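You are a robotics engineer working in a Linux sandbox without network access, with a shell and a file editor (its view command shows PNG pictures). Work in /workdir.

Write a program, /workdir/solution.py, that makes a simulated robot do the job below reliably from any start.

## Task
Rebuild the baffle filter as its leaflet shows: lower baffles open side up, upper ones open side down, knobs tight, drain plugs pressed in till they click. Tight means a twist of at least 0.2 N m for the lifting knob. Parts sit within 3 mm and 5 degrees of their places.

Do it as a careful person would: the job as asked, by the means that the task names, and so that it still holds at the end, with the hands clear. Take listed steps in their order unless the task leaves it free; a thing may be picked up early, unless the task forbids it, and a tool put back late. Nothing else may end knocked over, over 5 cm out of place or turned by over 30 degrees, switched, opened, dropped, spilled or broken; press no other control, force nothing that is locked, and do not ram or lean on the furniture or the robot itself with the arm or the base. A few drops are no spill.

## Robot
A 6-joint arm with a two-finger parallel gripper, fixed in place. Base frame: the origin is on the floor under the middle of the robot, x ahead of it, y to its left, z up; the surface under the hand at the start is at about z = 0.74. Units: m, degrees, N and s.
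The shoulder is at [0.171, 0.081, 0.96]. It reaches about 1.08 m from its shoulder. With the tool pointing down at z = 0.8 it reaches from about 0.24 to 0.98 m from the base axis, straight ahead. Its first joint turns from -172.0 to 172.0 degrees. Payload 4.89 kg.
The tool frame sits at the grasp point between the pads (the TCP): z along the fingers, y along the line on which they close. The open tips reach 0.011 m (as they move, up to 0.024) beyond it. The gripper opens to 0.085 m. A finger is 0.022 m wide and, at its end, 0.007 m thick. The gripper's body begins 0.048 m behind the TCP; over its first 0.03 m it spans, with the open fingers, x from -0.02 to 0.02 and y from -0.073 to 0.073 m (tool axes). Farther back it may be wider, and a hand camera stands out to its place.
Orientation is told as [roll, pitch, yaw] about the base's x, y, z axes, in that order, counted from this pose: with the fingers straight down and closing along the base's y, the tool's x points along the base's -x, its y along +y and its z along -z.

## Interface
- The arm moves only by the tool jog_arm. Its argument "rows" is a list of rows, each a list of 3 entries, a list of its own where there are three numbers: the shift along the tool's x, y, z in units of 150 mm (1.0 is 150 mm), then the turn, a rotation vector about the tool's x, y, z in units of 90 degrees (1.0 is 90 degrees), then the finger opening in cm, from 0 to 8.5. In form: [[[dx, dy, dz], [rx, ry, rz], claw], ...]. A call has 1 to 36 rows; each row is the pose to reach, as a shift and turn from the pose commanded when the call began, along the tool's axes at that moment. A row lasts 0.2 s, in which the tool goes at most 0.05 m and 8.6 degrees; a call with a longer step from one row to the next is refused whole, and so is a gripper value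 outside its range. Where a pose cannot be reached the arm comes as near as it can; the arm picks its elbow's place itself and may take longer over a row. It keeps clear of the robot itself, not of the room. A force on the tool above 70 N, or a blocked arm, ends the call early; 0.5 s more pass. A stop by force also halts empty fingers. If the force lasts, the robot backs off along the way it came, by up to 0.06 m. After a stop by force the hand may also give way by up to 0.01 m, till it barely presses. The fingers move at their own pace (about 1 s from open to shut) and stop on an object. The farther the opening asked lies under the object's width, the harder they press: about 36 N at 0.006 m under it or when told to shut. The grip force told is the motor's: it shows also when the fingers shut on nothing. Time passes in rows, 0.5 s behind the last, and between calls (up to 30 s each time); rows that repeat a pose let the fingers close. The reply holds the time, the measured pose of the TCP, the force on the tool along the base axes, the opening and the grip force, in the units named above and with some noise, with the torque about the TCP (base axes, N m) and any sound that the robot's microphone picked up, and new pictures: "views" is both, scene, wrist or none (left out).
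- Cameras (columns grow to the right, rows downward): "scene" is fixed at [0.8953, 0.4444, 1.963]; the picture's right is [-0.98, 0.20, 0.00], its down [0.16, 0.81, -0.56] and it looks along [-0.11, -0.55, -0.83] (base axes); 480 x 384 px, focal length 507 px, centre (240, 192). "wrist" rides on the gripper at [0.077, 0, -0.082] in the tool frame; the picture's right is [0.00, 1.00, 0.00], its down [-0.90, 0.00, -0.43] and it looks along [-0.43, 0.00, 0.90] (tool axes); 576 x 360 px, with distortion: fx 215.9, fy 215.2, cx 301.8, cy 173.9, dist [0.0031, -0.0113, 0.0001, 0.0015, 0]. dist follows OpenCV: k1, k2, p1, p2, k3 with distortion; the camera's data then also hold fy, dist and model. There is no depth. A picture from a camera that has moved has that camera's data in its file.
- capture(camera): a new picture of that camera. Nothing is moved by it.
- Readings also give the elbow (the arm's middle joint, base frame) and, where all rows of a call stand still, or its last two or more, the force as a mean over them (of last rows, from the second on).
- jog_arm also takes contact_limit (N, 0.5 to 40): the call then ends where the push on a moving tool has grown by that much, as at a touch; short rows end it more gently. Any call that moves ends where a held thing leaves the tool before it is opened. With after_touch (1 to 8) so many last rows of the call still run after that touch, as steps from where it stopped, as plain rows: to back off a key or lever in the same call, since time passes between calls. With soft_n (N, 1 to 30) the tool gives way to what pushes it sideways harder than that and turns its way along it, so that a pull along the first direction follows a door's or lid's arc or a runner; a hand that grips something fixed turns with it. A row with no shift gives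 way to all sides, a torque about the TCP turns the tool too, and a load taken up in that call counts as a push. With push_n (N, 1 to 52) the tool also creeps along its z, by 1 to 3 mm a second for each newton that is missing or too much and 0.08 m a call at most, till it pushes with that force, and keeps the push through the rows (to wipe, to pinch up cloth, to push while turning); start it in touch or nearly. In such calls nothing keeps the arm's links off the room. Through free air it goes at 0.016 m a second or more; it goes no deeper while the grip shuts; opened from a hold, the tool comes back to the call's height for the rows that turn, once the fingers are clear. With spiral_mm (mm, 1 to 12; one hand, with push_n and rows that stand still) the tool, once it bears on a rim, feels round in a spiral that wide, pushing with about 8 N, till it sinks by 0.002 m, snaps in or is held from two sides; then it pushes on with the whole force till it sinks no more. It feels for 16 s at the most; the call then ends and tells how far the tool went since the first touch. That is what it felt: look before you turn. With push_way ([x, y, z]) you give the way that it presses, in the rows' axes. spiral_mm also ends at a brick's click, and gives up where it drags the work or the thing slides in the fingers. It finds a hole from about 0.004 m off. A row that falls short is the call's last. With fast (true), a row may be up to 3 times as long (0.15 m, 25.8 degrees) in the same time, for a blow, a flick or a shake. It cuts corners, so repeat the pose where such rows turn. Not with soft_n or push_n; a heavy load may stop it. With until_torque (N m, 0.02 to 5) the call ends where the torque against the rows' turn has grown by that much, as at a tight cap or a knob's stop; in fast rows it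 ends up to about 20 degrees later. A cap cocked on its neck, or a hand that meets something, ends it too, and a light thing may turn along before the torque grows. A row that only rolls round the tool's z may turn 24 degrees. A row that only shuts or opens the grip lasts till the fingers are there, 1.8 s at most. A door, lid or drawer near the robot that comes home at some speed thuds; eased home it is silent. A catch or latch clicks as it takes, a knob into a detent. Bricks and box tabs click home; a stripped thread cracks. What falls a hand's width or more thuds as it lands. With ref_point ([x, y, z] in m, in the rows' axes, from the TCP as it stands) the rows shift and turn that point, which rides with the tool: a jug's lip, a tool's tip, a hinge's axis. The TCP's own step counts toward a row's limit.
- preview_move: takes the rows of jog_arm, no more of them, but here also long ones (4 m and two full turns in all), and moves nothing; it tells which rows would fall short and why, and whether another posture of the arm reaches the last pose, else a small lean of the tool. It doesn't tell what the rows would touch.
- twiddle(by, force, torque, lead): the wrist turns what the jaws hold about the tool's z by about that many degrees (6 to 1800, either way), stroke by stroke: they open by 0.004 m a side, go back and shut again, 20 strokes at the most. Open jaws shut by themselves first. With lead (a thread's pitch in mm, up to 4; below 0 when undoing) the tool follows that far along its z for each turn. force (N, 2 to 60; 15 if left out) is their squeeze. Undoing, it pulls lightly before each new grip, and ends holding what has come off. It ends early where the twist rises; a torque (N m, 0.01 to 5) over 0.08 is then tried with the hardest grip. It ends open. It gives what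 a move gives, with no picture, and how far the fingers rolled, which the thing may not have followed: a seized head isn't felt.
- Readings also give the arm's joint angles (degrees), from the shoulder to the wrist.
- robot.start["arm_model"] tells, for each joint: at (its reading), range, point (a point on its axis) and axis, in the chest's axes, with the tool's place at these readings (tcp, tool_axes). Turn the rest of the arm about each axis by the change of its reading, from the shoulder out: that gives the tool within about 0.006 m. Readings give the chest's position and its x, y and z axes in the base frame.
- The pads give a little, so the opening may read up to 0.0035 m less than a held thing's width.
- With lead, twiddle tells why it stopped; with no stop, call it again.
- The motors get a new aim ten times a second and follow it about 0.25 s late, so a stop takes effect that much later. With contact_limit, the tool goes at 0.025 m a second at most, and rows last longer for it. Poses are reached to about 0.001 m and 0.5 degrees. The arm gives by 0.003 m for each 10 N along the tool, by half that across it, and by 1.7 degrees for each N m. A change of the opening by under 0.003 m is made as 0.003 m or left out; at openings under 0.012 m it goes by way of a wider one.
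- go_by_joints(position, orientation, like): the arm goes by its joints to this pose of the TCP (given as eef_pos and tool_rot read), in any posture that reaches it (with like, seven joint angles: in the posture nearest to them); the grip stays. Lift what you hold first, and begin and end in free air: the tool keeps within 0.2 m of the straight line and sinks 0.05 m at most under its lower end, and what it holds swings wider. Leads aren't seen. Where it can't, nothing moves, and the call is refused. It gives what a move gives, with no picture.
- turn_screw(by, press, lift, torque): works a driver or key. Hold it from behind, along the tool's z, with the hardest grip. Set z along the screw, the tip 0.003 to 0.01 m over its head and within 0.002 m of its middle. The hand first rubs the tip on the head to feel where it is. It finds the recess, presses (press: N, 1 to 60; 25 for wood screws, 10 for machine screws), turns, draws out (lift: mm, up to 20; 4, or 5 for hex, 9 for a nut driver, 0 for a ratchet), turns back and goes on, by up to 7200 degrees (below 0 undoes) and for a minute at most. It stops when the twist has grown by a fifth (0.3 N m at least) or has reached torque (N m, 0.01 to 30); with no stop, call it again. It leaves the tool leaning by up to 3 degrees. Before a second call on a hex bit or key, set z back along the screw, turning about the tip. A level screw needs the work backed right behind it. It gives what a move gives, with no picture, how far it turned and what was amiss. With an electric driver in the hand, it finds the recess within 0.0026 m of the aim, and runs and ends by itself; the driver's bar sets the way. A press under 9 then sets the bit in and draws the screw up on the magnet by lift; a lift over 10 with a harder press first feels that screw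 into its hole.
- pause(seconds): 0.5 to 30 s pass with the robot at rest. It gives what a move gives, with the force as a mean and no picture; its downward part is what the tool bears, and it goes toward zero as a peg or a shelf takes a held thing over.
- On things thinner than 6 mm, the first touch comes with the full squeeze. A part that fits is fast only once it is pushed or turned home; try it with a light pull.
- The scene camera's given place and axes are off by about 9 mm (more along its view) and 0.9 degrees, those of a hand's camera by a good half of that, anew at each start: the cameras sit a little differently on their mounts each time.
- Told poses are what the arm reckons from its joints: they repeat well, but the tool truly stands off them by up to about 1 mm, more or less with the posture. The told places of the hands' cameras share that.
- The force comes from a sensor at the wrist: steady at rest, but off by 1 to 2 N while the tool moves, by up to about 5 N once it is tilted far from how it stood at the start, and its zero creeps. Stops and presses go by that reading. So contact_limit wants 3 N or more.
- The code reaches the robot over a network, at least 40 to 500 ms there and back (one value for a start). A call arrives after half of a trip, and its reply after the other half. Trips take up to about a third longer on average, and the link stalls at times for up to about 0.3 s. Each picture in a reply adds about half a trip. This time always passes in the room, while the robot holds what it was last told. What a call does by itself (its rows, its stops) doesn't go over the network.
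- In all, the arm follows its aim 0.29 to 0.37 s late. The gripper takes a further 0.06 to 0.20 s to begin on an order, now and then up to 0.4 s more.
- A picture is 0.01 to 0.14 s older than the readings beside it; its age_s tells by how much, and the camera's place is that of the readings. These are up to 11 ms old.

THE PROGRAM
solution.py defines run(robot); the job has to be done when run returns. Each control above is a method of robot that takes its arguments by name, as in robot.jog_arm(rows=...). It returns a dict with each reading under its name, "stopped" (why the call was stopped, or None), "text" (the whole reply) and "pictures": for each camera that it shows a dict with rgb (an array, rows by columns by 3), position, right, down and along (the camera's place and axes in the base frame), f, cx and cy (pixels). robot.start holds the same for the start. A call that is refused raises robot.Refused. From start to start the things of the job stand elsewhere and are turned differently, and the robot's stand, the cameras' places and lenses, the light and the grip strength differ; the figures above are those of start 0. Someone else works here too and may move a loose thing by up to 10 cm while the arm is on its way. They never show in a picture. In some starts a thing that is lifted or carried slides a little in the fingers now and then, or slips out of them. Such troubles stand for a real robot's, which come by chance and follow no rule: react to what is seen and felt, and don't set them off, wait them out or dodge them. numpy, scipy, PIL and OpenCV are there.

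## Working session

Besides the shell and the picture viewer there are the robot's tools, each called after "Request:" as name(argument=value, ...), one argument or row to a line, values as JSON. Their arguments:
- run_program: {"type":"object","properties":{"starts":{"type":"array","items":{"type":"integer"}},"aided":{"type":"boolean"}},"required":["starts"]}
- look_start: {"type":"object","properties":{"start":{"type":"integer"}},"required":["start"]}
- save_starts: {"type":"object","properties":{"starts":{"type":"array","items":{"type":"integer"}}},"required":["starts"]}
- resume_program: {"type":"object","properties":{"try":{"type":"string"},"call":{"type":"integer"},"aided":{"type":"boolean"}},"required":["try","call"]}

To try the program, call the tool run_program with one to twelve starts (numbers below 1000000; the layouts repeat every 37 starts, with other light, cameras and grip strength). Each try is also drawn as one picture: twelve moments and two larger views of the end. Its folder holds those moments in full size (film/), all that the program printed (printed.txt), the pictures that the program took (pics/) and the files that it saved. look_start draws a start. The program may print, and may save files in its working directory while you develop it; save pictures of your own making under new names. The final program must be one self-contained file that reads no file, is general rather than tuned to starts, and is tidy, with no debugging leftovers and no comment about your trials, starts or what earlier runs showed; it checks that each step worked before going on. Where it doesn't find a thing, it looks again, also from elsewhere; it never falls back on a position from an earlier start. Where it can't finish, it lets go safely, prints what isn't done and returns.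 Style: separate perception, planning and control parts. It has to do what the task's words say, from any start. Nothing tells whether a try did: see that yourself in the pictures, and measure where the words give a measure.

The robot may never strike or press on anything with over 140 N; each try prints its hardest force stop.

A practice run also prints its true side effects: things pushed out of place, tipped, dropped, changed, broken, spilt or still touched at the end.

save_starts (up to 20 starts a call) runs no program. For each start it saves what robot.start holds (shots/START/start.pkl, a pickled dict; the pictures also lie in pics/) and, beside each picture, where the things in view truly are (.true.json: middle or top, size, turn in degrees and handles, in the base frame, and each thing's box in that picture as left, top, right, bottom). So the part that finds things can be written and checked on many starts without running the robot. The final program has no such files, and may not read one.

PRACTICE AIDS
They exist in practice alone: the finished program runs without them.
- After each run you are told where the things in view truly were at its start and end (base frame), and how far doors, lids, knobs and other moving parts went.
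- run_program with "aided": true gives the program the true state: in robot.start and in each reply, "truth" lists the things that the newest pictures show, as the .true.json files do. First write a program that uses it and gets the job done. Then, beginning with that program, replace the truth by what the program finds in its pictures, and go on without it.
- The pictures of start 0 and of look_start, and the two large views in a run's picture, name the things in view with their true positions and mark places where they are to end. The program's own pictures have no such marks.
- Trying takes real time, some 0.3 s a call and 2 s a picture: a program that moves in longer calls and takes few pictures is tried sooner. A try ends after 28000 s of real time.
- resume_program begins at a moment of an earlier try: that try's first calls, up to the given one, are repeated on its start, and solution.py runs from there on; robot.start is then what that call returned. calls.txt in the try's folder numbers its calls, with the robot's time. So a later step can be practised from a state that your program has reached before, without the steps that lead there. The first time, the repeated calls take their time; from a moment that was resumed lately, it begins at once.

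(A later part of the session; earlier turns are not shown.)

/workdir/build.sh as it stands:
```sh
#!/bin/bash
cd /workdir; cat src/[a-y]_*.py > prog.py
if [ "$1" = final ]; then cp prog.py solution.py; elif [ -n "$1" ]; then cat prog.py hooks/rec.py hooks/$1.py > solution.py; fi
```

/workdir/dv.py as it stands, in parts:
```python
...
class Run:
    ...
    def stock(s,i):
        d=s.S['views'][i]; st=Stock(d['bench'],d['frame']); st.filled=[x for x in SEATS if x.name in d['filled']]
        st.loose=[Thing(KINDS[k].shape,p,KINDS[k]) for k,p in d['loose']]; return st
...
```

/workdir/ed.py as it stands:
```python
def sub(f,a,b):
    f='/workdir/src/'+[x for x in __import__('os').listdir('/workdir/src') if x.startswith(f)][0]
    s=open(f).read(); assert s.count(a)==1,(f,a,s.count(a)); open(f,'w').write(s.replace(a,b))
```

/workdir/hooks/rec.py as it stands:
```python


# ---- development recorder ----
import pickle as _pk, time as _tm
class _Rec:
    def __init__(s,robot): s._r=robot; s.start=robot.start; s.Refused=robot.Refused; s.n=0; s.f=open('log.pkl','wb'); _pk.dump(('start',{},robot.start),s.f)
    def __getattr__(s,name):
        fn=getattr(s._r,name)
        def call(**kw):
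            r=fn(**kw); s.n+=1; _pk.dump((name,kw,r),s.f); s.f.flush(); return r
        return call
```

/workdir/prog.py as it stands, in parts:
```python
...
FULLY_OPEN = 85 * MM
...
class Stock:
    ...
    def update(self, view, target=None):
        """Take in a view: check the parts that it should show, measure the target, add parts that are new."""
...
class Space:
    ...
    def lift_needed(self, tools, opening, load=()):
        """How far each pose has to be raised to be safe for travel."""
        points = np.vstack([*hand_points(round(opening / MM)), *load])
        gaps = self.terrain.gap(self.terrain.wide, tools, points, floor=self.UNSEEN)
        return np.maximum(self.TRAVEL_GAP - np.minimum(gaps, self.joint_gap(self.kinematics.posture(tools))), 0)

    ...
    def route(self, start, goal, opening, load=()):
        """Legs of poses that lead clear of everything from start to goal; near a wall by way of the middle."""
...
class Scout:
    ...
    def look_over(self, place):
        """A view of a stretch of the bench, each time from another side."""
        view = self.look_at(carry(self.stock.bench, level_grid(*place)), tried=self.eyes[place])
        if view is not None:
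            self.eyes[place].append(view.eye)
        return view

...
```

```bash
cd /workdir && export OMP_NUM_THREADS=1 OPENBLAS_NUM_THREADS=1 && python3 - <<'E'
from ed import sub
sub('g_',"(radius > 0.3 - 0.05 * slack)","(radius > 0.38 - 0.08 * slack)")
sub('g_',"""            chunk = chunk[self.lift_needed(chunk, FULLY_OPEN) == 0]
            if len(chunk):
                return chunk[0]
        return None""","""            for tool in chunk[self.lift_needed(chunk, FULLY_OPEN) == 0][:3]:
                if self.route(start, tool, FULLY_OPEN) is not None:
                    return tool
        return None""")
sub('t_',"""        for place in [around, *places]:
            view = self.look_over(place)
            if view is not None:
                self.stock.update(view)
""","""        for place in [around, *places]:
            with suppress(NoWay, Interrupted):
                view = self.look_over(place)
                if view is not None:
                    self.stock.update(view)
""")
E
./build.sh && cat tp.py | head -60 && time python3 tp.py 2>&1 | tail -42 | cut -c1-150
```

```text
from dv import *
def one(s):
    st=true_stock(s); r=load(f'shots/{s}/start.pkl'); kin=Kinematics(r); here=tool_pose(r); o=f'{s}: '; t0=time.time(); tm=0
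    for seat in SEATS:
        for k in range(5):
            up=(st.frame.pose@seat.poses[0])[2,2]
            parts=[p for p in st.loose if p.kind is seat.kind and (p.kind.round or p.pose[2,2]*up>0)]
            if not parts: o+='-'; break
            t1=time.time(); pl=Planner(kin,st,here); m=next_move(kin,st,here,(),parts,seat); tm=max(tm,time.time()-t1)
            if m is None: o+=f' NONE({seat.name}) '; st.loose.remove(parts[0]); break
            g=m.grasp; lean=angle_between(g.tool[:3,2],-UP)
            if pl.crowded.route(here,g.tool@shift(z=-LOOK_BACK),g.opening) is None: o+=' NOROUTE1 '
            load_=[carry(g.held,m.part.shape.points[::5])]
            if pl.without(m.part).route(raised(g.tool,.02),raised(m.tool,.03),g.width,load_) is None: o+=' NOROUTE2 '
            odd=lean>13 or g.width<.005 or m.seat is None or g.opening-g.width<.015
            o+=(f" {seat.kind.name[:2] if seat.kind is not KNOB else 'KN'}[{'S ' if m.seat is None else ''}{lean:.0f}>{angle_between(m.tool[:3,2],-UP):.0f} w{g.width*1000:.0f}+{(g.opening-g.width)*1000:.0f}] " if odd else '.')
            here=raised(m.tool,.06); m.part.pose=m.tool@g.held
            if m.seat is not None:
                m.part.pose[2,3]=(st.frame.pose@seat.poses[0])[2,3]; st.loose.remove(m.part); st.filled.append(seat); break
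        else: o+=' LOOP '
    return o.replace('  ',' ')+f' {time.time()-t0:.0f}s max {tm:.1f}'
if __name__=='__main__':
    from multiprocessing import Pool
    cv2.setNumThreads(1)
    for l in Pool(2).imap(one,[int(a) for a in sys.argv[1:]] or range(37)): print(l)
0: ..... ba[40>0 w1+16] ......... dr[57>31 w16+16] - 2s max 0.8
1: ..... ba[8>0 w1+16] ..... ke[0>0 w30+10] .. KN[S 12>12 w27+16] . dr[S 0>0 w16+16] dr[57>33 w16+16] - 3s max 1.2
2: ..... ba[S 33>33 w1+16] ......... KN[S 24>8 w27+10] KN[S 48>42 w27+16] . dr[57>33 w16+16] - 2s max 0.7
3: ..... ba[24>0 w1+16] ......... dr[S 0>0 w16+16] dr[57>33 w16+16] - 3s max 1.2
4: ..... ba[32>0 w1+16] ......... dr[S 0>0 w16+16] dr[57>33 w16+16] - 3s max 1.2
5: ............... dr[S 0>0 w16+16] dr[57>33 w16+16] - 3s max 1.5
6: ..... ba[33>0 w30+16] ........ KN[S 24>24 w27+16] KN[S 48>42 w27+16] . dr[S 0>0 w16+16] dr[60>30 w16+16] - 4s max 1.2
7: ............... dr[S 35>0 w21+10] dr[60>30 w16+16] - 6s max 4.5
8: .............. KN[S 57>33 w27+16] KN[S 48>42 w27+16] . dr[S 0>0 w16+16] dr[60>30 w16+16] - 5s max 1.9
9: ............... dr[57>33 w16+16] - 1s max 0.1
10: ............... dr[S 0>0 w16+16] dr[60>30 w16+16] - 3s max 1.2
11: .............. KN[S 57>33 w27+16] KN[S 48>42 w27+16] . dr[57>33 w16+16] - 4s max 1.9
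12: ............... dr[S 24>24 w16+16] dr[57>33 w16+16] - 3s max 1.2
13: ..... ba[16>12 w30+16] ......... dr[S 0>0 w16+16] dr[57>33 w16+16] - 3s max 1.4
14: ..... ba[5>0 w1+16] ......... dr[57>33 w16+16] - 2s max 0.2
15: ............... dr[S 0>23 w16+16] dr[60>30 w16+16] - 3s max 1.4
16: .............. KN[S 12>12 w27+16] . dr[57>33 w16+16] - 2s max 0.1
17: .............. KN[S 57>33 w27+16] KN[S 48>42 w27+16] . dr[S 0>0 w16+7] dr[57>33 w16+16] - 5s max 1.6
18: ............... dr[57>33 w16+16] - 1s max 0.1
19: ..... ba[16>12 w30+16] ......... dr[S 12>0 w21+16] dr[57>33 w16+16] - 3s max 1.3
20: ............... dr[S 0>3 w16+16] dr[57>33 w16+16] - 3s max 1.4
21: ..... ba[20>12 w1+16] ......... dr[S 0>0 w16+16] dr[57>33 w16+16] - 3s max 1.3
22: ..... ba[16>12 w30+16] ........ KN[S 0>0 w27+16] KN[S 48>42 w27+16] . dr[S 19>34 w16+16] dr[60>30 w16+16] - 5s max 2.6
23: ............... dr[S 0>0 w21+16] dr[60>30 w16+16] - 3s max 1.5
24: ..... ba[S 29>33 w30+16] ......... KN[S 12>12 w27+16] . dr[S 24>0 w21+16] dr[60>30 w16+16] - 3s max 1.2
25: . ba[19>0 w30+16] ............. dr[S 0>0 w16+16] dr[57>33 w16+16] - 3s max 1.2
26: ..... ba[13>0 w1+16] ......... dr[S 12>0 w21+16] dr[60>30 w16+16] - 3s max 1.7
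27: ..... ba[16>12 w30+16] ......... dr[S 24>24 w16+16] dr[57>33 w16+16] - 3s max 1.2
28: .............. KN[S 57>33 w27+16] KN[S 50>42 w27+16] . dr[57>33 w16+16] - 3s max 1.8
29: ba[14>0 w30+16] .... ba[25>0 w1+16] .........-- 1s max 0.1
30: ba[19>0 w30+16] ............. KN[S 24>24 w27+16] . dr[S 0>0 w16+16] dr[57>33 w16+16] - 3s max 1.2
31: ............... dr[57>33 w16+16] - 2s max 0.2
32: .............. KN[S 57>33 w27+16] KN[S 50>42 w27+16] . dr[S 0>0 w16+16] dr[57>33 w16+16] - 4s max 1.5
33: ............... dr[S 0>0 w16+16] dr[57>33 w16+16] - 3s max 1.4
34: ..... ba[20>12 w1+16] ........ KN[S 12>12 w27+16] .-- 1s max 0.1
35: ............... dr[S 0>0 w16+16] dr[57>33 w16+16] - 3s max 1.3
36: ............... dr[S 0>0 w16+16] dr[57>33 w16+16] - 3s max 1.2
real	0m54.161s
user	1m44.443s
sys	0m1.591s
```

```bash
cd /workdir && cat hooks/dbg.py hooks/rec.py; cat src/b_view.py
```

```text
# ---- development tracing ----
_run=run; _T=open('trace.txt','w'); _R=[None]
def _say(*a): print(f"{_R[0].n}/{_A[0].reading['time_s']:.0f}" if _A[0] else '',*a,file=_T,flush=True)
_A=[None]
def _wrap(owner,name,fmt):
    g=globals(); fn=getattr(owner,name) if owner else g[name]
    def w(*a,**k):
        try: r=fn(*a,**k)
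        except Exception as e: _say(name,'RAISED',type(e).__name__,str(e)[:150]); raise
        try:
            t=fmt(r,*a,**k)
            if t is not None: _say(name,t)
        except Exception as e: _say(name,'fmt',repr(e))
        return r
    if owner: setattr(owner,name,w)
    else: g[name]=w
def _mm(v): return np.round(np.asarray(v)*1000,1).tolist()
def _v(v): return ','.join(f'{x:.1f}'.replace('-0.0','0').replace('0.0','0') if abs(x)<.05 else f'{x:.1f}' for x in v)
def _d(a,b,axes=np.eye(3)):
    s=step_between(a,b); return f"d {_v(s[:3]@axes*1000)} r {_v(np.degrees(s[3:]@axes))}"
def _p(p): return f"{p.kind.name[:6]}{np.round(p.position*1000).astype(int).tolist()}/{angle_between(p.pose[:3,2],UP):.0f}"
_ai=Arm.__init__
def _init(s,r): _ai(s,r); _A[0]=s
Arm.__init__=_init
_wrap(Scout,'survey',lambda r,s:' '.join(map(_p,s.stock.loose))+f" frame {_mm(s.stock.frame.position)} {heading(s.stock.frame.pose):.2f} in bench {_mm(carry(inverse(s.stock.bench),s.stock.frame.position))}")
_wrap(Scout,'search',lambda r,s,seat,near:' '.join(map(_p,s.stock.loose)))
_wrap(Fitter,'approach',lambda m,s,mv,seat:f"{seat.name} {_p(m.part)} {'STAGE ' if m.seat is None else ''}lean {angle_between(m.grasp.tool[:3,2],-UP):.0f}>{angle_between(m.tool[:3,2],-UP):.0f} w{m.grasp.width*1000:.0f}+{(m.grasp.opening-m.grasp.width)*1000:.0f} cost {m.cost:.1f}")
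_wrap(Fitter,'pick',lambda r,s,m:f"w {s.arm.width*1000:.1f} {_d(m.grasp.held,s.held.pose)}")
_wrap(None,'measure_held',lambda r,v,k,h:f"{_d(h,r[0])} s{r[1]:.2f}")
_ms=mean_support; _S=[]
def mean_support(*a,**k): r=_ms(*a,**k); _S.append(r); return r
_tf=Stock.track_frame
def _track(s,*a):
    b=s.frame.pose; r=_tf(s,*a); _say('frame',r,_d(b,s.frame.pose),np.round(_S[-2:],2)); return r
Stock.track_frame=_track
_lk=likeness; _L=[None]
def likeness(v,p,b=()): r=_lk(v,p,b); _L[0]=(r,p); return r
_wrap(Stock,'shows_seated',lambda r,s,v,seat,h=0:f"{r} {_d(raised(s.frame.pose@seat.poses[0],h),_L[0][1].pose,s.frame.pose[:3,:3])} e{_L[0][0].edges:.2f} c{_L[0][0].colour:.2f}")
_wrap(Arm,'feel',lambda r,s,poses,f:f"{r} left {_v((poses[-1][:3,3]-s.tool[:3,3])*1000)} F {_v(s.reading['force'])}")
_wrap(Arm,'press',lambda r,s,f,**k:f"{f} {(r['stopped'] or '')[17:80]} z {s.tool[2,3]*1000:.1f}")
_tw=Arm.twist; _TQ=[]
def _twist(s,d): r=_tw(s,d); _TQ.append(f"{r:.2f}"+('' if d else '*')); return r
Arm.twist=_twist
def _tq(r,s,l): t=' '.join(_TQ); _TQ.clear(); return f"{r} {t}"
_wrap(Fitter,'tighten',_tq)
_wrap(Stock,'find_stray',lambda r,s,k,v,near:f"near {_mm(near)} "+(_p(s.stray) if s.stray in s.loose else 'none'))
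_wrap(Scout,'inspect',lambda r,s,seat,*a:' '.join(_p(p) for p in s.stock.loose if p.kind is seat.kind))
_wrap(Fitter,"lower",lambda r,s,seat,t,f:f"{r} {_v((s.arm.tool-t)[:3,3]*1000)}")
_wrap(Fitter,'press_home',lambda r,s,seat:f"{r}")
_wrap(Arm,'wind',lambda r,s,to,op,*a,**k:(f"{s.roll:.0f}/{to:.0f} {(r or '')[:40]}" if r else None))
_wrap(Arm,'jog',lambda r,s,rows,**k:(f"heard {r['heard']}" if r.get('heard') else (r['stopped'][:120] if r['stopped'] and ('left' in r['stopped'] or not {'contact_limit','until_torque','push_n'}&set(k)) else None)))
for _n in ('place','set_down','free_hand','insert','screw_on'): _wrap(Fitter,_n,lambda r,*a:None)
_fh=Fitter.free_hand; _N=[0]; _LIM=[9]
def _free(s):
    _N[0]+=1
    if _N[0]>_LIM[0]: raise Stuck('dev limit')
    return _fh(s)
Fitter.free_hand=_free
def run(robot):
    _R[0]=robot=_Rec(robot)
    _run(robot); _say('end')


# ---- development recorder ----
import pickle as _pk, time as _tm
class _Rec:
    def __init__(s,robot): s._r=robot; s.start=robot.start; s.Refused=robot.Refused; s.n=0; s.f=open('log.pkl','wb'); _pk.dump(('start',{},robot.start),s.f)
    def __getattr__(s,name):
        fn=getattr(s._r,name)
        def call(**kw):
            r=fn(**kw); s.n+=1; _pk.dump((name,kw,r),s.f); s.f.flush(); return r
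        return call


# =====================================================================================
# Perception
# =====================================================================================

MAT_WARMTH, WOOD_WARMTH = -0.66, 0.52    # log(red / blue) of mat and table; the parts are near 0


def told_camera(picture):
    left, _, right = np.linalg.svd(np.stack([picture[axis] for axis in ("right", "down", "along")], 1))
    return make_pose(picture["position"], left @ right)


class View:
    """A picture with the pose of its camera. A wrist view also knows the hand in front of the lens."""

    def __init__(self, picture, camera, hand=None):
        self.rgb, self.camera, self.hand = picture["rgb"], camera, hand
        self.focal = np.array([picture["f"], picture.get("fy", picture["f"])])
        self.centre = np.array([picture["cx"], picture["cy"]]) - 0.5
        self.distortion = np.array(picture.get("dist", np.zeros(5)), float)
        self.hand_margin, self.taken = 4, np.zeros(self.rgb.shape[:2], np.float32)

    @property
    def eye(self):
        return self.camera[:3, 3]

    def move_camera(self, camera, hand_margin=4):
        self.camera, self.hand_margin = camera, hand_margin
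        self.__dict__.pop("clear", None)

    def project(self, points):
        """Pixels of points in the base frame; what the lens cannot see lands far outside."""
        local = (points - self.eye) @ self.camera[:3, :3]
        depth = np.maximum(local[..., 2], 1e-4)
        x, y = local[..., 0] / depth, local[..., 1] / depth
        k1, k2, p1, p2, k3 = self.distortion
        r2 = x * x + y * y
        inner = np.minimum(r2, 3.5)
        gain = 1 + inner * (k1 + inner * (k2 + inner * k3))
        u = x * gain + 2 * p1 * x * y * inner / np.maximum(r2, 1e-12) + p2 * (inner + 2 * np.minimum(x * x, 3.5))
        v = y * gain + 2 * p2 * x * y * inner / np.maximum(r2, 1e-12) + p1 * (inner + 2 * np.minimum(y * y, 3.5))
        return np.clip(np.stack([u, v], -1) * self.focal + self.centre, -5000, 5000)

    def sample(self, image, pixels):
        """An image of this view's size, read at a table of pixels."""
        pixels = pixels.astype(np.float32)
        return cv2.remap(image, pixels[..., 0], pixels[..., 1], cv2.INTER_LINEAR)

    def shows(self, pixels):
        """Which pixels lie inside the picture and clear of the hand."""
        return self.sample(self.clear, pixels[None])[0] > 0.99 if len(pixels) else np.zeros(0, bool)

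    def without(self, things):
        """The same view, with the edges of these things marked as taken so that no other thing is matched to them."""
        taken = np.zeros(self.taken.shape, np.uint8)
        for thing in things:
            _, pixels, along = edges_in_sight(self, thing.shape, thing.pose, [other for other in things if other is not thing])
            strokes = np.round(np.stack([pixels - 4 * along, pixels + 4 * along], 1) * 8).astype(np.int32)
            cv2.polylines(taken, list(strokes), False, 1, thickness=2, shift=3)
        view = copy(self)
        view.taken = taken.astype(np.float32)
        return view

    def cover(self, solids, grow=0):
        """The mask of convex solids, each given by points on it."""
        mask = np.zeros(self.rgb.shape[:2], np.uint8)
        for points in solids:
            points = points[(points - self.eye) @ self.camera[:3, 2] > 5 * MM]
            if len(points) > 2:
                hull = cv2.convexHull(np.round(self.project(points) * 8).astype(np.int32))
                cv2.fillConvexPoly(mask, hull, 1, shift=3)
        disc = cv2.getStructuringElement(cv2.MORPH_ELLIPSE, (2 * grow + 1, 2 * grow + 1))
        return cv2.dilate(mask, disc) > 0

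    def silhouette(self, things, grow=0):
        return self.cover([carry(thing.pose, outline) for thing in things for outline in thing.shape.outlines], grow)

    @cached_property
    def clear(self):
        clear = np.zeros(self.rgb.shape[:2], np.float32)
        clear[3:-3, 3:-3] = 1
        if self.hand is not None:
            clear[self.silhouette([self.hand], self.hand_margin)] = 0
        return clear

    @cached_property
    def smooth(self):
        """The picture on a scale that gives dark and bright edges a like weight."""
        return 10 * np.sqrt(cv2.GaussianBlur(self.rgb.astype(np.float32), (0, 0), 0.7) + 10)

    @cached_property
    def grain(self):
        slope = np.linalg.norm(self.smooth[:, 1:] - self.smooth[:, :-1], axis=2)
        return float(np.median(slope))

    @cached_property
    def slopes(self):
        """Products xx, 2xy and yy of the picture's slopes, in units of its grain."""
        x, y = (cv2.Sobel(self.smooth, -1, *order, scale=1 / 8 / self.grain) for order in ((1, 0), (0, 1)))
        return np.dstack([dot(x, x), 2 * dot(x, y), dot(y, y)])

    @cached_property
    def logs(self):
        return np.log(cv2.GaussianBlur(self.rgb.astype(np.float32), (0, 0), 0.9) + 6)

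    @cached_property
    def warmth(self):
        """Red over blue with the colour cast taken out: -1 on the mat, 0 on grey, 1 on the table."""
        warmth = self.logs[..., 0] - self.logs[..., 2]
        few = warmth[::4, ::4]
        casts = np.r_[few[few < MAT_WARMTH / 2] - MAT_WARMTH, few[few > WOOD_WARMTH / 2] - WOOD_WARMTH, 0]
        warmth = warmth - np.median(casts)
        return warmth / np.where(warmth < 0, -MAT_WARMTH, WOOD_WARMTH)

    @cached_property
    def grey(self):
        """How surely each pixel is neither mat nor table (0 to 1)."""
        return np.clip((0.7 - np.abs(self.warmth)) / 0.35, 0, 1)

    @cached_property
    def red(self):
        """How surely each pixel is red (0 to 1)."""
        red, green, blue = self.logs.transpose(2, 0, 1)
        return np.clip((red - green - np.abs(green - blue) - 0.15) / 0.3, 0, 1)

    @cached_property
    def contrast(self):
        """How much brighter each pixel is than the mat or table around it (log)."""
        light, ground = self.logs.mean(2), (1 - self.grey) * self.clear + 1e-4
        return light - cv2.blur(light * ground, (61, 61)) / cv2.blur(ground, (61, 61))

    @cached_property
    def solid_grey(self):
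        """Grey without the thin seam between mat and table."""
        return cv2.morphologyEx(self.grey, cv2.MORPH_OPEN, np.ones((5, 5), np.uint8))

    @cached_property
    def pale(self):
        return self.solid_grey * np.clip((self.contrast + 0.45) / 0.25, 0, 1)

    def darker_than(self, contrast):
        """How surely each pixel is a grey under this contrast, or too dark to have a colour."""
        grey = self.solid_grey * np.clip((contrast - self.contrast) / 0.25, 0, 1)
        return np.maximum(grey, np.clip((-self.contrast - 0.25) / 0.6, 0, 1)) * (1 - self.red)

    @cached_property
    def dull(self):
        return self.darker_than(0.85)

    @cached_property
    def dark(self):
        return self.darker_than(0.5)


# Edge samples of a shape (own axes) with the picture edges found next to them.
Matches = namedtuple("Matches", "points pixels normals strength")

# What is known of a pose beforehand: spreads of shift and turn along the given axes.
Prior = namedtuple("Prior", "pose axes shift turn")


def edges_in_sight(view, shape, pose, blockers):
    """The edge samples that the view shows (own axes), their pixels and their directions in the picture."""
    index = shape.visible(carry(inverse(pose), view.eye))
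    points = carry(pose, shape.points[index])
    pixels = view.project(points)
    along = view.project(points + shape.tangents[index] @ pose[:3, :3].T * 0.1 * MM) - pixels
    free = view.sample(view.taken, pixels[None])[0] < 0.5 if len(pixels) else True
    keep = np.flatnonzero(view.shows(pixels) & free & (np.linalg.norm(along, axis=1) > 0.01))
    for thing in blockers if len(keep) else ():
        keep = keep[~thing.hides(points[keep], view.eye)]
    return shape.points[index[keep]], pixels[keep], unit(along[keep])


def edge_scores(view, shape, pose, poses, blockers=(), groups=None):
    """For each of the poses near `pose`, how much picture edge lies under the shape's edges (0 to 1).

    `groups` sorts edge samples into groups that are to count alike.
    """
    points, _, along = edges_in_sight(view, shape, pose, blockers)
    if not len(points):
        return np.zeros(len(poses))
    every = len(points) // 400 + 1
    points, (x, y) = points[::every], along[::every].T
    pixels = view.project(points @ poses[:, :3, :3].transpose(0, 2, 1) + poses[:, None, :3, 3])
    across = np.sqrt(np.abs(dot(view.sample(view.slopes, pixels), np.stack([y * y, -x * y, x * x], -1))))
    members = [np.ones(len(points))] if groups is None else groups(points)
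    return np.mean([across / (across + 3) @ group / (group.sum() + 2) for group in members], axis=0)


def slide(view, shape, pose, span, stride, yaws=(0,), blockers=()):
    """The pose, shifted and turned in the level plane, that has the most picture edges under its own."""
    steps = np.arange(-(span // stride), span // stride + 1) * stride
    poses = np.array([nudged(pose, np.array([0, 0, 0, 0, 0, yaw])) for yaw in np.radians(yaws)])
    poses = (shift(steps[:, None], steps).reshape(-1, 1, 4, 4) @ poses).reshape(-1, 4, 4)
    scores = edge_scores(view, shape, pose, poses, blockers)
    return poses[scores.argmax()] if scores.any() else pose


def match_edges(view, shape, pose, reach, blockers=()):
    """For each edge sample in sight, the most likely picture edge within reach (pixels) across it."""
    points, pixels, along = edges_in_sight(view, shape, pose, blockers)
    normals = along[:, ::-1] * (-1, 1)
    if not len(points):
        return Matches(points, pixels, normals, np.zeros(0))
    offsets = np.arange(-reach - 1, reach + 1.01, 0.5)
    across = pixels[:, None] + offsets[:, None] * normals[:, None]
    profile = sum(view.sample(view.smooth, across + side * along[:, None]) for side in (-1, 0, 1)) / 3
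    slope = np.linalg.norm(profile[:, 2:] - profile[:, :-2], axis=2) / view.grain
    offsets, inner = offsets[2:-2], slope[:, 1:-1]
    peaks = (inner >= slope[:, :-2]) & (inner > slope[:, 2:])
    merit = peaks * np.sqrt(inner) * np.exp(-(offsets / reach) ** 2)
    best, rows = merit.argmax(1), np.arange(len(points))
    before, peak, after = (slope[rows, best + k] for k in range(3))
    found = offsets[best] + 0.25 * np.clip((before - after) / np.minimum(before - 2 * peak + after, -1e-6), -1, 1)
    strength = np.clip((peak - 1.3) / 2, 0, 1) * (merit.max(1) > 0)
    return Matches(points, pixels + normals * found[:, None], normals, strength)


def edge_misses(view, matches, pose):
    """How far (pixels) each sample lies off its edge, and how that changes as the sample shifts."""
    points = carry(pose, matches.points)
    misses = dot(view.project(points) - matches.pixels, matches.normals)
    local = (points - view.eye) @ view.camera[:3, :3]
    pull = matches.normals * view.focal / local[:, 2:]
    slopes = np.c_[pull, -dot(pull, local[:, :2]) / local[:, 2]] @ view.camera[:3, :3].T
    return points, misses, slopes


def robust_weights(matches, misses, reach):
    return matches.strength / (1 + (3 * misses / reach) ** 2)


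def prior_information(prior):
    axes = np.kron(np.eye(2), prior.axes)
    return axes @ np.diag(np.r_[np.array(prior.shift) * MM, np.radians(prior.turn)] ** -2.0) @ axes.T


def fit_pose(shape, views, prior, reaches=(4, 2.5, 1.5), blockers=(), start=None):
    """The pose that lays the shape's edges onto the pictures' edges."""
    pose, information = prior.pose if start is None else start, prior_information(prior)
    for reach in reaches:
        found = [(view, match_edges(view, shape, pose, reach, blockers)) for view in views]
        for _ in range(3):
            normal, pull = information.copy(), information @ step_between(pose, prior.pose)
            for view, matches in found:
                points, misses, slopes = edge_misses(view, matches, pose)
                rows = np.c_[slopes, np.cross(points - pose[:3, 3], slopes)]
                weighted = rows.T * robust_weights(matches, misses, reach)
                normal, pull = normal + weighted @ rows, pull - weighted @ misses
            pose = nudged(pose, np.linalg.solve(normal, pull))
    return pose


def edge_support(view, shape, pose, blockers=()):
    """The edge samples in sight (own axes) and how well a picture edge bears each one out (0 to 1)."""
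    matches = match_edges(view, shape, pose, 2, blockers)
    misses = edge_misses(view, matches, pose)[1]
    return matches.points, matches.strength * np.exp(-(misses / 1.1) ** 2)


class TopView:
    """A view redrawn as a map of one level plane."""

    def __init__(self, view, centre, half_size, cell):
        self.view, self.centre, self.cell = view, centre, cell
        x, y = (np.arange(-half, half, cell) for half in half_size)
        self.local = np.stack(np.broadcast_arrays(x[None], y[:, None], 0.0), -1)
        self.points = carry(centre, self.local)
        self.pixels = view.project(self.points)
        self.seen = self.draw(view.clear) > 0.99

    def draw(self, image):
        return self.view.sample(image.astype(np.float32), self.pixels)

    def rectangle(self, size, yaw, radius):
        """A rectangle about the middle of a square stamp."""
        offsets = np.arange(-radius, radius + 1) * self.cell
        cos, sin = np.cos(np.radians(yaw)), np.sin(np.radians(yaw))
        along, across = offsets * cos + offsets[:, None] * sin, offsets[:, None] * cos - offsets * sin
        inside = np.minimum(size[0] / 2 - np.abs(along), size[1] / 2 - np.abs(across))
        return np.clip(inside / self.cell + 0.5, 0, 1).astype(np.float32)

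    def search(self, evidence, layers, yaws):
        """Best score and yaw, cell by cell, of a stamp made of nested (size, weight) rectangles.

        Each weight is spread over the part of its rectangle that the one before leaves free.
        """
        radius = int(np.hypot(*layers[-1][0]) / 2 / self.cell) + 1
        best, best_yaw = np.full(evidence.shape, -np.inf), np.zeros(evidence.shape)
        for yaw in yaws:
            stamp, inner = 0, 0
            for size, weight in layers:
                outer = self.rectangle(size, yaw, radius)
                stamp, inner = stamp + (outer - inner) * weight / (outer - inner).sum(), outer
            score = cv2.filter2D(evidence.astype(np.float32), -1, stamp, borderType=cv2.BORDER_CONSTANT)
            best_yaw[score > best] = yaw
            best = np.maximum(best, score)
        return best, best_yaw

    def best_pose(self, scores, yaws):
        cell = np.unravel_index(scores.argmax(), scores.shape)
        return self.centre @ shift(*self.local[cell]) @ spin("z", yaws[cell])

    def best_poses(self, scores, yaws, spacing, count, least):
        """So many of the best poses that score at least so much and lie this far apart along their own axes."""
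        poses = []
        while len(poses) < count and scores.max() > least:
            poses.append(self.best_pose(scores, yaws))
            scores = scores * (np.abs(carry(inverse(poses[-1]), self.points)[..., :2]) > spacing).any(2)
        return poses
```

```bash
cd /workdir && ./build.sh dbg && python3 -c "import solution" && rm -f trace.txt
```

```text
(no output)
```

Request:
run_program(
  starts=[145,133,135,119],
)

```text
start 145: the program ran to its end; ended at 714 s after 251 calls; force stops 0; side effects: none; picture: runs/020_start145/film.png
truly, at the start (base frame, m): baffle middle [0.728, -0.17, 0.757], turned -45.0 degrees; baffle middle [0.771, -0.212, 0.757], turned -45.0 degrees; baffle middle [0.813, -0.255, 0.757], turned -45.0 degrees; baffle middle [0.864, -0.277, 0.757], turned -39.0 degrees; baffle middle [0.898, -0.339, 0.757], turned -45.0 degrees; baffle middle [1.027, -0.335, 0.757], turned -63.0 degrees; baffle middle [0.304, -0.594, 0.757], turned 135.0 degrees; baffle middle [0.346, -0.636, 0.757], turned 135.0 degrees; baffle middle [0.389, -0.679, 0.757], turned 135.0 degrees; baffle middle [0.431, -0.721, 0.757], turned 135.0 degrees; baffle middle [0.474, -0.764, 0.757], turned 135.0 degrees; keeper bar middle [0.681, -0.547, 0.755], turned -135.0 degrees; keeper bar middle [0.726, -0.591, 0.755], turned 45.0 degrees; lifting knob middle [0.614, -0.712, 0.763], turned 108.0 degrees; lifting knob middle [0.408, -0.879, 0.763], turned 100.0 degrees; drain plug middle [0.353, -0.801, 0.758], turned 74.0 degrees
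truly, at the end (base frame, m): baffle middle [0.494, -0.523, 0.763], turned -135.0 degrees; baffle middle [0.528, -0.49, 0.763], turned -135.0 degrees; baffle middle [0.56, -0.458, 0.763], turned -135.0 degrees; baffle middle [0.592, -0.425, 0.763], turned -135.0 degrees; baffle middle [0.625, -0.393, 0.763], turned -135.0 degrees; baffle middle [0.657, -0.361, 0.763], turned 45.0 degrees; baffle middle [0.511, -0.507, 0.771], turned -135.0 degrees; baffle middle [0.544, -0.474, 0.771], turned -135.0 degrees; baffle middle [0.576, -0.442, 0.771], turned -135.0 degrees; baffle middle [0.608, -0.409, 0.771], turned -135.0 degrees; baffle middle [0.641, -0.376, 0.771], turned -135.0 degrees; keeper bar middle [0.515, -0.381, 0.783], turned -135.0 degrees; keeper bar middle [0.637, -0.503, 0.783], turned 45.0 degrees; lifting knob middle [0.509, -0.375, 0.802], turned 89.0 degrees; lifting knob middle [0.642, -0.508, 0.802], turned 99.0 degrees; drain plug middle [0.472, -0.546, 0.774], turned 76.0 degrees
upper baffle 4: stopped in row 7: the held thing left the tool; the commanded pose is now the measured one
upper baffle 4: the baffle is not as it was seen
The filter is rebuilt.

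start 133: the program ran to its end; ended at 748 s after 261 calls; force stops 0; side effects: none; picture: runs/020_start133/film.png
truly, at the start (base frame, m): baffle middle [0.764, -0.135, 0.757], turned -45.0 degrees; baffle middle [0.777, -0.202, 0.757], turned -49.0 degrees; baffle middle [0.848, -0.219, 0.757], turned -45.0 degrees; baffle middle [0.952, -0.184, 0.757], turned 138.0 degrees; baffle middle [0.988, -0.24, 0.757], turned 138.0 degrees; baffle middle [0.976, -0.347, 0.757], turned -45.0 degrees; baffle middle [0.339, -0.559, 0.757], turned 135.0 degrees; baffle middle [0.382, -0.601, 0.757], turned 135.0 degrees; baffle middle [0.424, -0.644, 0.757], turned 135.0 degrees; baffle middle [0.467, -0.686, 0.757], turned 135.0 degrees; baffle middle [0.509, -0.728, 0.757], turned 135.0 degrees; keeper bar middle [0.717, -0.512, 0.755], turned -135.0 degrees; keeper bar middle [0.761, -0.556, 0.755], turned 45.0 degrees; lifting knob middle [0.637, -0.674, 0.763], turned -94.0 degrees; lifting knob middle [0.306, -0.804, 0.753], turned -10.0 degrees; drain plug middle [0.396, -0.823, 0.751], turned -92.0 degrees
truly, at the end (base frame, m): baffle middle [0.53, -0.487, 0.763], turned -135.0 degrees; baffle middle [0.563, -0.455, 0.763], turned -135.0 degrees; baffle middle [0.595, -0.423, 0.763], turned -135.0 degrees; baffle middle [0.628, -0.39, 0.763], turned 45.0 degrees; baffle middle [0.659, -0.357, 0.763], turned 45.0 degrees; baffle middle [0.692, -0.324, 0.763], turned -135.0 degrees; baffle middle [0.546, -0.471, 0.771], turned -135.0 degrees; baffle middle [0.579, -0.438, 0.771], turned -135.0 degrees; baffle middle [0.612, -0.407, 0.771], turned -135.0 degrees; baffle middle [0.644, -0.374, 0.771], turned -135.0 degrees; baffle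 middle [0.676, -0.342, 0.771], turned -135.0 degrees; keeper bar middle [0.551, -0.345, 0.783], turned -135.0 degrees; keeper bar middle [0.672, -0.468, 0.783], turned 45.0 degrees; lifting knob middle [0.544, -0.34, 0.802], turned -119.0 degrees; drain plug middle [0.507, -0.51, 0.774], turned -51.0 degrees; filter frame middle [0.611, -0.406, 0.775], turned -135.0 degrees
drain plug 2: the drain plug cannot be seated as it is held
drain plug 2: the drain plug is not as it was seen
The filter is rebuilt.

start 135: the program ran to its end; ended at 800 s after 253 calls; force stops 0; side effects: none; picture: runs/020_start135/film.png
truly, at the start (base frame, m): baffle middle [0.786, -0.071, 0.757], turned -62.0 degrees; baffle middle [0.806, -0.177, 0.757], turned -45.0 degrees; baffle middle [0.886, -0.185, 0.757], turned 146.0 degrees; baffle middle [0.891, -0.262, 0.757], turned -45.0 degrees; baffle middle [0.933, -0.304, 0.757], turned -45.0 degrees; baffle middle [1.058, -0.326, 0.755], turned -88.0 degrees; baffle middle [0.339, -0.559, 0.757], turned 135.0 degrees; baffle middle [0.382, -0.601, 0.757], turned 135.0 degrees; baffle middle [0.424, -0.643, 0.757], turned 135.0 degrees; baffle middle [0.467, -0.686, 0.757], turned 135.0 degrees; baffle middle [0.509, -0.728, 0.757], turned 135.0 degrees; keeper bar middle [0.727, -0.494, 0.755], turned 50.0 degrees; keeper bar middle [0.761, -0.556, 0.755], turned 45.0 degrees; lifting knob middle [0.612, -0.607, 0.763], turned -29.0 degrees; lifting knob middle [0.549, -0.832, 0.753], turned 69.0 degrees; drain plug middle [0.509, -0.878, 0.748], turned 28.0 degrees
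truly, at the end (base frame, m): baffle middle [0.53, -0.487, 0.763], turned -135.0 degrees; baffle middle [0.563, -0.455, 0.763], turned 46.0 degrees; baffle middle [0.596, -0.423, 0.763], turned 45.0 degrees; baffle middle [0.693, -0.325, 0.763], turned -135.0 degrees; baffle middle [0.546, -0.471, 0.771], turned -135.0 degrees; baffle middle [0.578, -0.439, 0.771], turned -135.0 degrees; baffle middle [0.611, -0.407, 0.771], turned -135.0 degrees; baffle middle [0.643, -0.374, 0.771], turned -135.0 degrees; baffle middle [0.677, -0.342, 0.771], turned -135.0 degrees; keeper bar middle [0.55, -0.345, 0.783], turned -135.0 degrees; keeper bar middle [0.672, -0.467, 0.783], turned 45.0 degrees; lifting knob middle [0.544, -0.34, 0.802], turned -51.0 degrees; drain plug middle [0.507, -0.51, 0.774], turned -90.0 degrees; filter frame middle [0.611, -0.406, 0.775], turned -135.0 degrees; filter board middle [0.658, -0.453, 0.75], turned -135.0 degrees; filter leaflet middle [0.861, -0.656, 0.873], turned -135.0 degrees
lower baffle 1: the baffle is not as it was seen
drain plug 2: the drain plug cannot be seated as it is held
The filter is rebuilt.

start 119: the program ran to its end; ended at 764 s after 246 calls; force stops 0; side effects: none; picture: runs/020_start119/film.png
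truly, at the start (base frame, m): baffle middle [0.485, 0.445, 0.757], turned 0.0 degrees; baffle middle [0.545, 0.445, 0.757], turned 0.0 degrees; baffle middle [0.605, 0.445, 0.757], turned 0.0 degrees; baffle middle [0.657, 0.502, 0.757], turned -174.0 degrees; baffle middle [0.725, 0.445, 0.757], turned 0.0 degrees; baffle middle [0.785, 0.445, 0.757], turned 0.0 degrees; baffle middle [0.485, -0.155, 0.757], turned -180.0 degrees; baffle middle [0.545, -0.155, 0.757], turned -180.0 degrees; baffle middle [0.605, -0.155, 0.757], turned -180.0 degrees; baffle middle [0.665, -0.155, 0.757], turned -180.0 degrees; baffle middle [0.725, -0.155, 0.757], turned -180.0 degrees; keeper bar middle [0.719, 0.145, 0.755], turned -90.0 degrees; keeper bar middle [0.781, 0.145, 0.755], turned 90.0 degrees; lifting knob middle [0.725, -0.037, 0.763], turned -10.0 degrees; lifting knob middle [0.822, -0.366, 0.753], turned -23.0 degrees; drain plug middle [0.61, -0.284, 0.758], turned -19.0 degrees
truly, at the end (base frame, m): baffle middle [0.57, 0.03, 0.763], turned -90.0 degrees; baffle middle [0.569, 0.076, 0.763], turned 90.0 degrees; baffle middle [0.569, 0.121, 0.763], turned -90.0 degrees; baffle middle [0.57, 0.168, 0.763], turned 90.0 degrees; baffle middle [0.569, 0.26, 0.763], turned -90.0 degrees; baffle middle [0.569, 0.053, 0.771], turned -90.0 degrees; baffle middle [0.569, 0.099, 0.771], turned -90.0 degrees; baffle middle [0.569, 0.145, 0.771], turned -90.0 degrees; baffle middle [0.57, 0.191, 0.771], turned -90.0 degrees; baffle middle [0.57, 0.237, 0.771], turned -90.0 degrees; keeper bar middle [0.482, 0.145, 0.783], turned -90.0 degrees; keeper bar middle [0.656, 0.145, 0.783], turned 90.0 degrees; lifting knob middle [0.475, 0.145, 0.802], turned -25.0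 degrees; lifting knob middle [0.663, 0.145, 0.802], turned -49.0 degrees; drain plug middle [0.569, 0.292, 0.774], turned 61.0 degrees; drain plug middle [0.569, -0.002, 0.774], turned 107.0 degrees
The filter is rebuilt.
```

```bash
cd /workdir && for r in 145 133 135 119; do echo "== $r"; grep -E "RAISED|False|STAGE|tighten|press|heard|stray|inspect|search|lower " runs/020_start$r/trace.txt | grep -v "feel False" | grep -vE "lower True 0?-?[0-9.]+,[-0-9.]+,[-0-9.]+$" | cut -c1-170 | tail -32; done
```

```text
== 145
9/41 approach lower baffle 1 baffle[729, -171, 757]/0 lean 0>0 w30+16 cost 1.6
16/62 approach lower baffle 2 baffle[770, -211, 757]/0 lean 0>0 w30+16 cost 0.6
24/83 approach lower baffle 3 baffle[813, -255, 757]/0 lean 0>0 w30+16 cost 0.6
31/106 approach lower baffle 4 baffle[864, -278, 757]/0 lean 0>0 w30+16 cost 0.6
39/130 approach lower baffle 5 baffle[898, -340, 757]/0 lean 0>0 w30+16 cost 0.6
49/157 approach lower baffle 6 baffle[1026, -336, 758]/9 lean 21>12 w1+16 cost 10.4
57/177 shows_seated False d -0.8,0,5.3 r -2.8,-1.9,-0.6 e0.52 c1.00
86/257 insert RAISED Interrupted stopped in row 7: the held thing left the tool; the commanded pose is now the measured one
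86/257 place RAISED Interrupted stopped in row 7: the held thing left the tool; the commanded pose is now the measured one
90/262 shows_seated False d -0.4,-1.6,-0.3 r -0.2,0.9,-0.1 e0.50 c0.82
90/262 inspect baffle[474, -764, 757]/180 baffle[493, -617, 775]/167
91/268 approach RAISED Setback the baffle is not as it was seen
93/278 shows_seated False d -0.1,0.3,-0.7 r 0.5,0.4,-0.4 e0.64 c1.00
93/278 find_stray near [493.1, -616.6, 774.7] baffle[493, -616, 775]/167
93/278 inspect baffle[474, -764, 757]/180 baffle[493, -616, 775]/167
134/392 press 9  z 831.0
161/466 tighten True -0.02* -0.01* 0.20 0.17 0.24 0.28 0.35
164/473 approach knob 2 knob[408, -879, 768]/2 STAGE lean 12>12 w27+16 cost 1.4
179/523 press 9  z 831.3
211/603 tighten True -0.01* -0.01* 0.09 0.10 0.12 0.19 0.20 0.21 0.25 0.22 0.32 0.31
222/637 press 9  z 806.2
227/648 jog heard snap
228/649 press 48  z 808.7
229/650 press_home True
230/655 approach drain plug 2 drain [351, -805, 758]/90 STAGE lean 0>0 w16+16 cost 0.4
243/698 press 9  z 799.1
248/709 jog heard snap
249/711 press 48  z 808.5
250/712 press_home True
== 133
9/40 approach lower baffle 1 baffle[765, -136, 757]/0 lean 0>0 w30+16 cost 1.6
16/62 approach lower baffle 2 baffle[777, -202, 757]/0 lean 0>0 w30+16 cost 0.6
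24/84 approach lower baffle 3 baffle[849, -219, 757]/0 lean 0>0 w30+16 cost 0.6
32/106 approach lower baffle 4 baffle[951, -184, 757]/0 lean 0>0 w30+16 cost 0.6
40/129 approach lower baffle 5 baffle[988, -240, 757]/0 lean 10>0 w30+16 cost 2.9
48/151 approach lower baffle 6 baffle[976, -346, 757]/0 lean 16>12 w30+16 cost 6.2
118/338 press 9  z 831.4
144/413 tighten True 0.02* 0.02* 0.19 0.20 0.29 0.38
147/421 approach knob 2 knob[305, -809, 753]/86 STAGE lean 12>8 w27+16 cost 1.5
154/445 approach knob 2 knob[360, -637, 762]/90 STAGE lean 48>42 w27+16 cost 4.7
167/489 press 9  z 830.8
200/570 tighten True -0.00* -0.00* 0.12 0.09 0.13 0.14 0.17 0.17 0.19 0.22 0.30 0.25 0.33 0.37
210/599 press 9  z 797.8
215/610 jog heard snap
216/612 press 48  z 808.3
217/613 press_home True
218/618 approach drain plug 2 drain [393, -823, 750]/112 STAGE lean 16>0 w21+16 cost 9.5
226/646 approach drain plug 2 drain [503, -665, 758]/90 STAGE lean 0>0 w16+16 cost 0.3
237/687 insert RAISED Setback the drain plug cannot be seated as it is held
237/687 place RAISED Setback the drain plug cannot be seated as it is held
245/707 approach RAISED Setback the drain plug is not as it was seen
252/730 jog heard snap
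253/732 press 9  z 799.9
259/745 press 48  z 808.4
260/746 press_home True
== 135
8/44 approach RAISED Setback the baffle is not as it was seen
10/52 approach lower baffle 1 baffle[787, -73, 757]/0 lean 0>0 w30+16 cost 1.5
17/75 approach lower baffle 2 baffle[807, -178, 757]/0 lean 0>0 w30+16 cost 0.8
25/98 approach lower baffle 3 baffle[886, -185, 757]/0 lean 0>0 w30+16 cost 0.6
33/121 approach lower baffle 4 baffle[890, -262, 757]/0 lean 0>0 w30+16 cost 0.6
41/145 approach lower baffle 5 baffle[933, -305, 757]/0 lean 12>12 w30+16 cost 1.9
49/166 approach lower baffle 6 baffle[1058, -328, 755]/7 STAGE lean 29>33 w30+16 cost 5.1
57/196 approach lower baffle 6 baffle[836, -270, 757]/0 lean 0>0 w30+16 cost 1.5
127/398 press 9  z 831.3
155/478 tighten True -0.00* -0.02* 0.13 0.12 0.21 0.27 0.27 0.33
158/487 approach knob 2 knob[548, -831, 757]/1 STAGE lean 12>13 w27+16 cost 1.5
173/535 press 9  z 831.2
197/610 tighten True -0.01* -0.01* 0.24 0.31 0.37
209/656 press 9  z 799.0
214/667 jog heard snap
215/669 press 48  z 808.5
216/670 press_home True
217/677 approach drain plug 2 drain [506, -874, 747]/92 STAGE lean 24>22 w16+7 cost 7.7
231/748 insert RAISED Setback the drain plug cannot be seated as it is held
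231/748 place RAISED Setback the drain plug cannot be seated as it is held
244/782 jog heard snap
245/784 press 9  z 798.3
251/797 press 48  z 808.5
252/798 press_home True
== 119
8/40 approach lower baffle 1 baffle[486, 445, 757]/0 lean 0>0 w30+16 cost 1.5
15/64 approach lower baffle 2 baffle[545, 445, 757]/0 lean 0>0 w30+16 cost 0.8
23/89 approach lower baffle 3 baffle[605, 445, 757]/0 lean 0>0 w30+16 cost 0.6
31/113 approach lower baffle 4 baffle[658, 502, 757]/0 lean 0>0 w30+16 cost 0.6
39/137 approach lower baffle 5 baffle[725, 445, 757]/0 lean 0>0 w30+16 cost 0.6
47/159 approach lower baffle 6 baffle[785, 445, 757]/0 lean 0>0 w30+16 cost 1.7
116/362 press 9  z 832.0
150/452 tighten True 0.01* 0.02* 0.14 0.13 0.11 0.17 0.24 0.20 0.26 0.30 0.24 0.26 0.36 0.32
154/463 approach knob 2 knob[822, -365, 749]/180 STAGE lean 57>33 w27+16 cost 5.4
164/507 approach knob 2 knob[678, -197, 763]/90 STAGE lean 48>42 w27+16 cost 4.9
177/556 press 9  z 831.6
208/642 tighten True -0.02* -0.01* 0.14 0.16 0.15 0.19 0.13 0.10 0.20 0.26 0.25 0.39
217/675 press 9  z 797.2
221/684 jog heard snap
223/690 press 48  z 808.8
224/691 press_home True
225/696 approach drain plug 2 drain [538, -280, 758]/90 STAGE lean 0>0 w16+16 cost 0.3
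238/746 press 9  z 798.2
243/758 jog heard snap
244/760 press 48  z 809.1
245/762 press_home True
```

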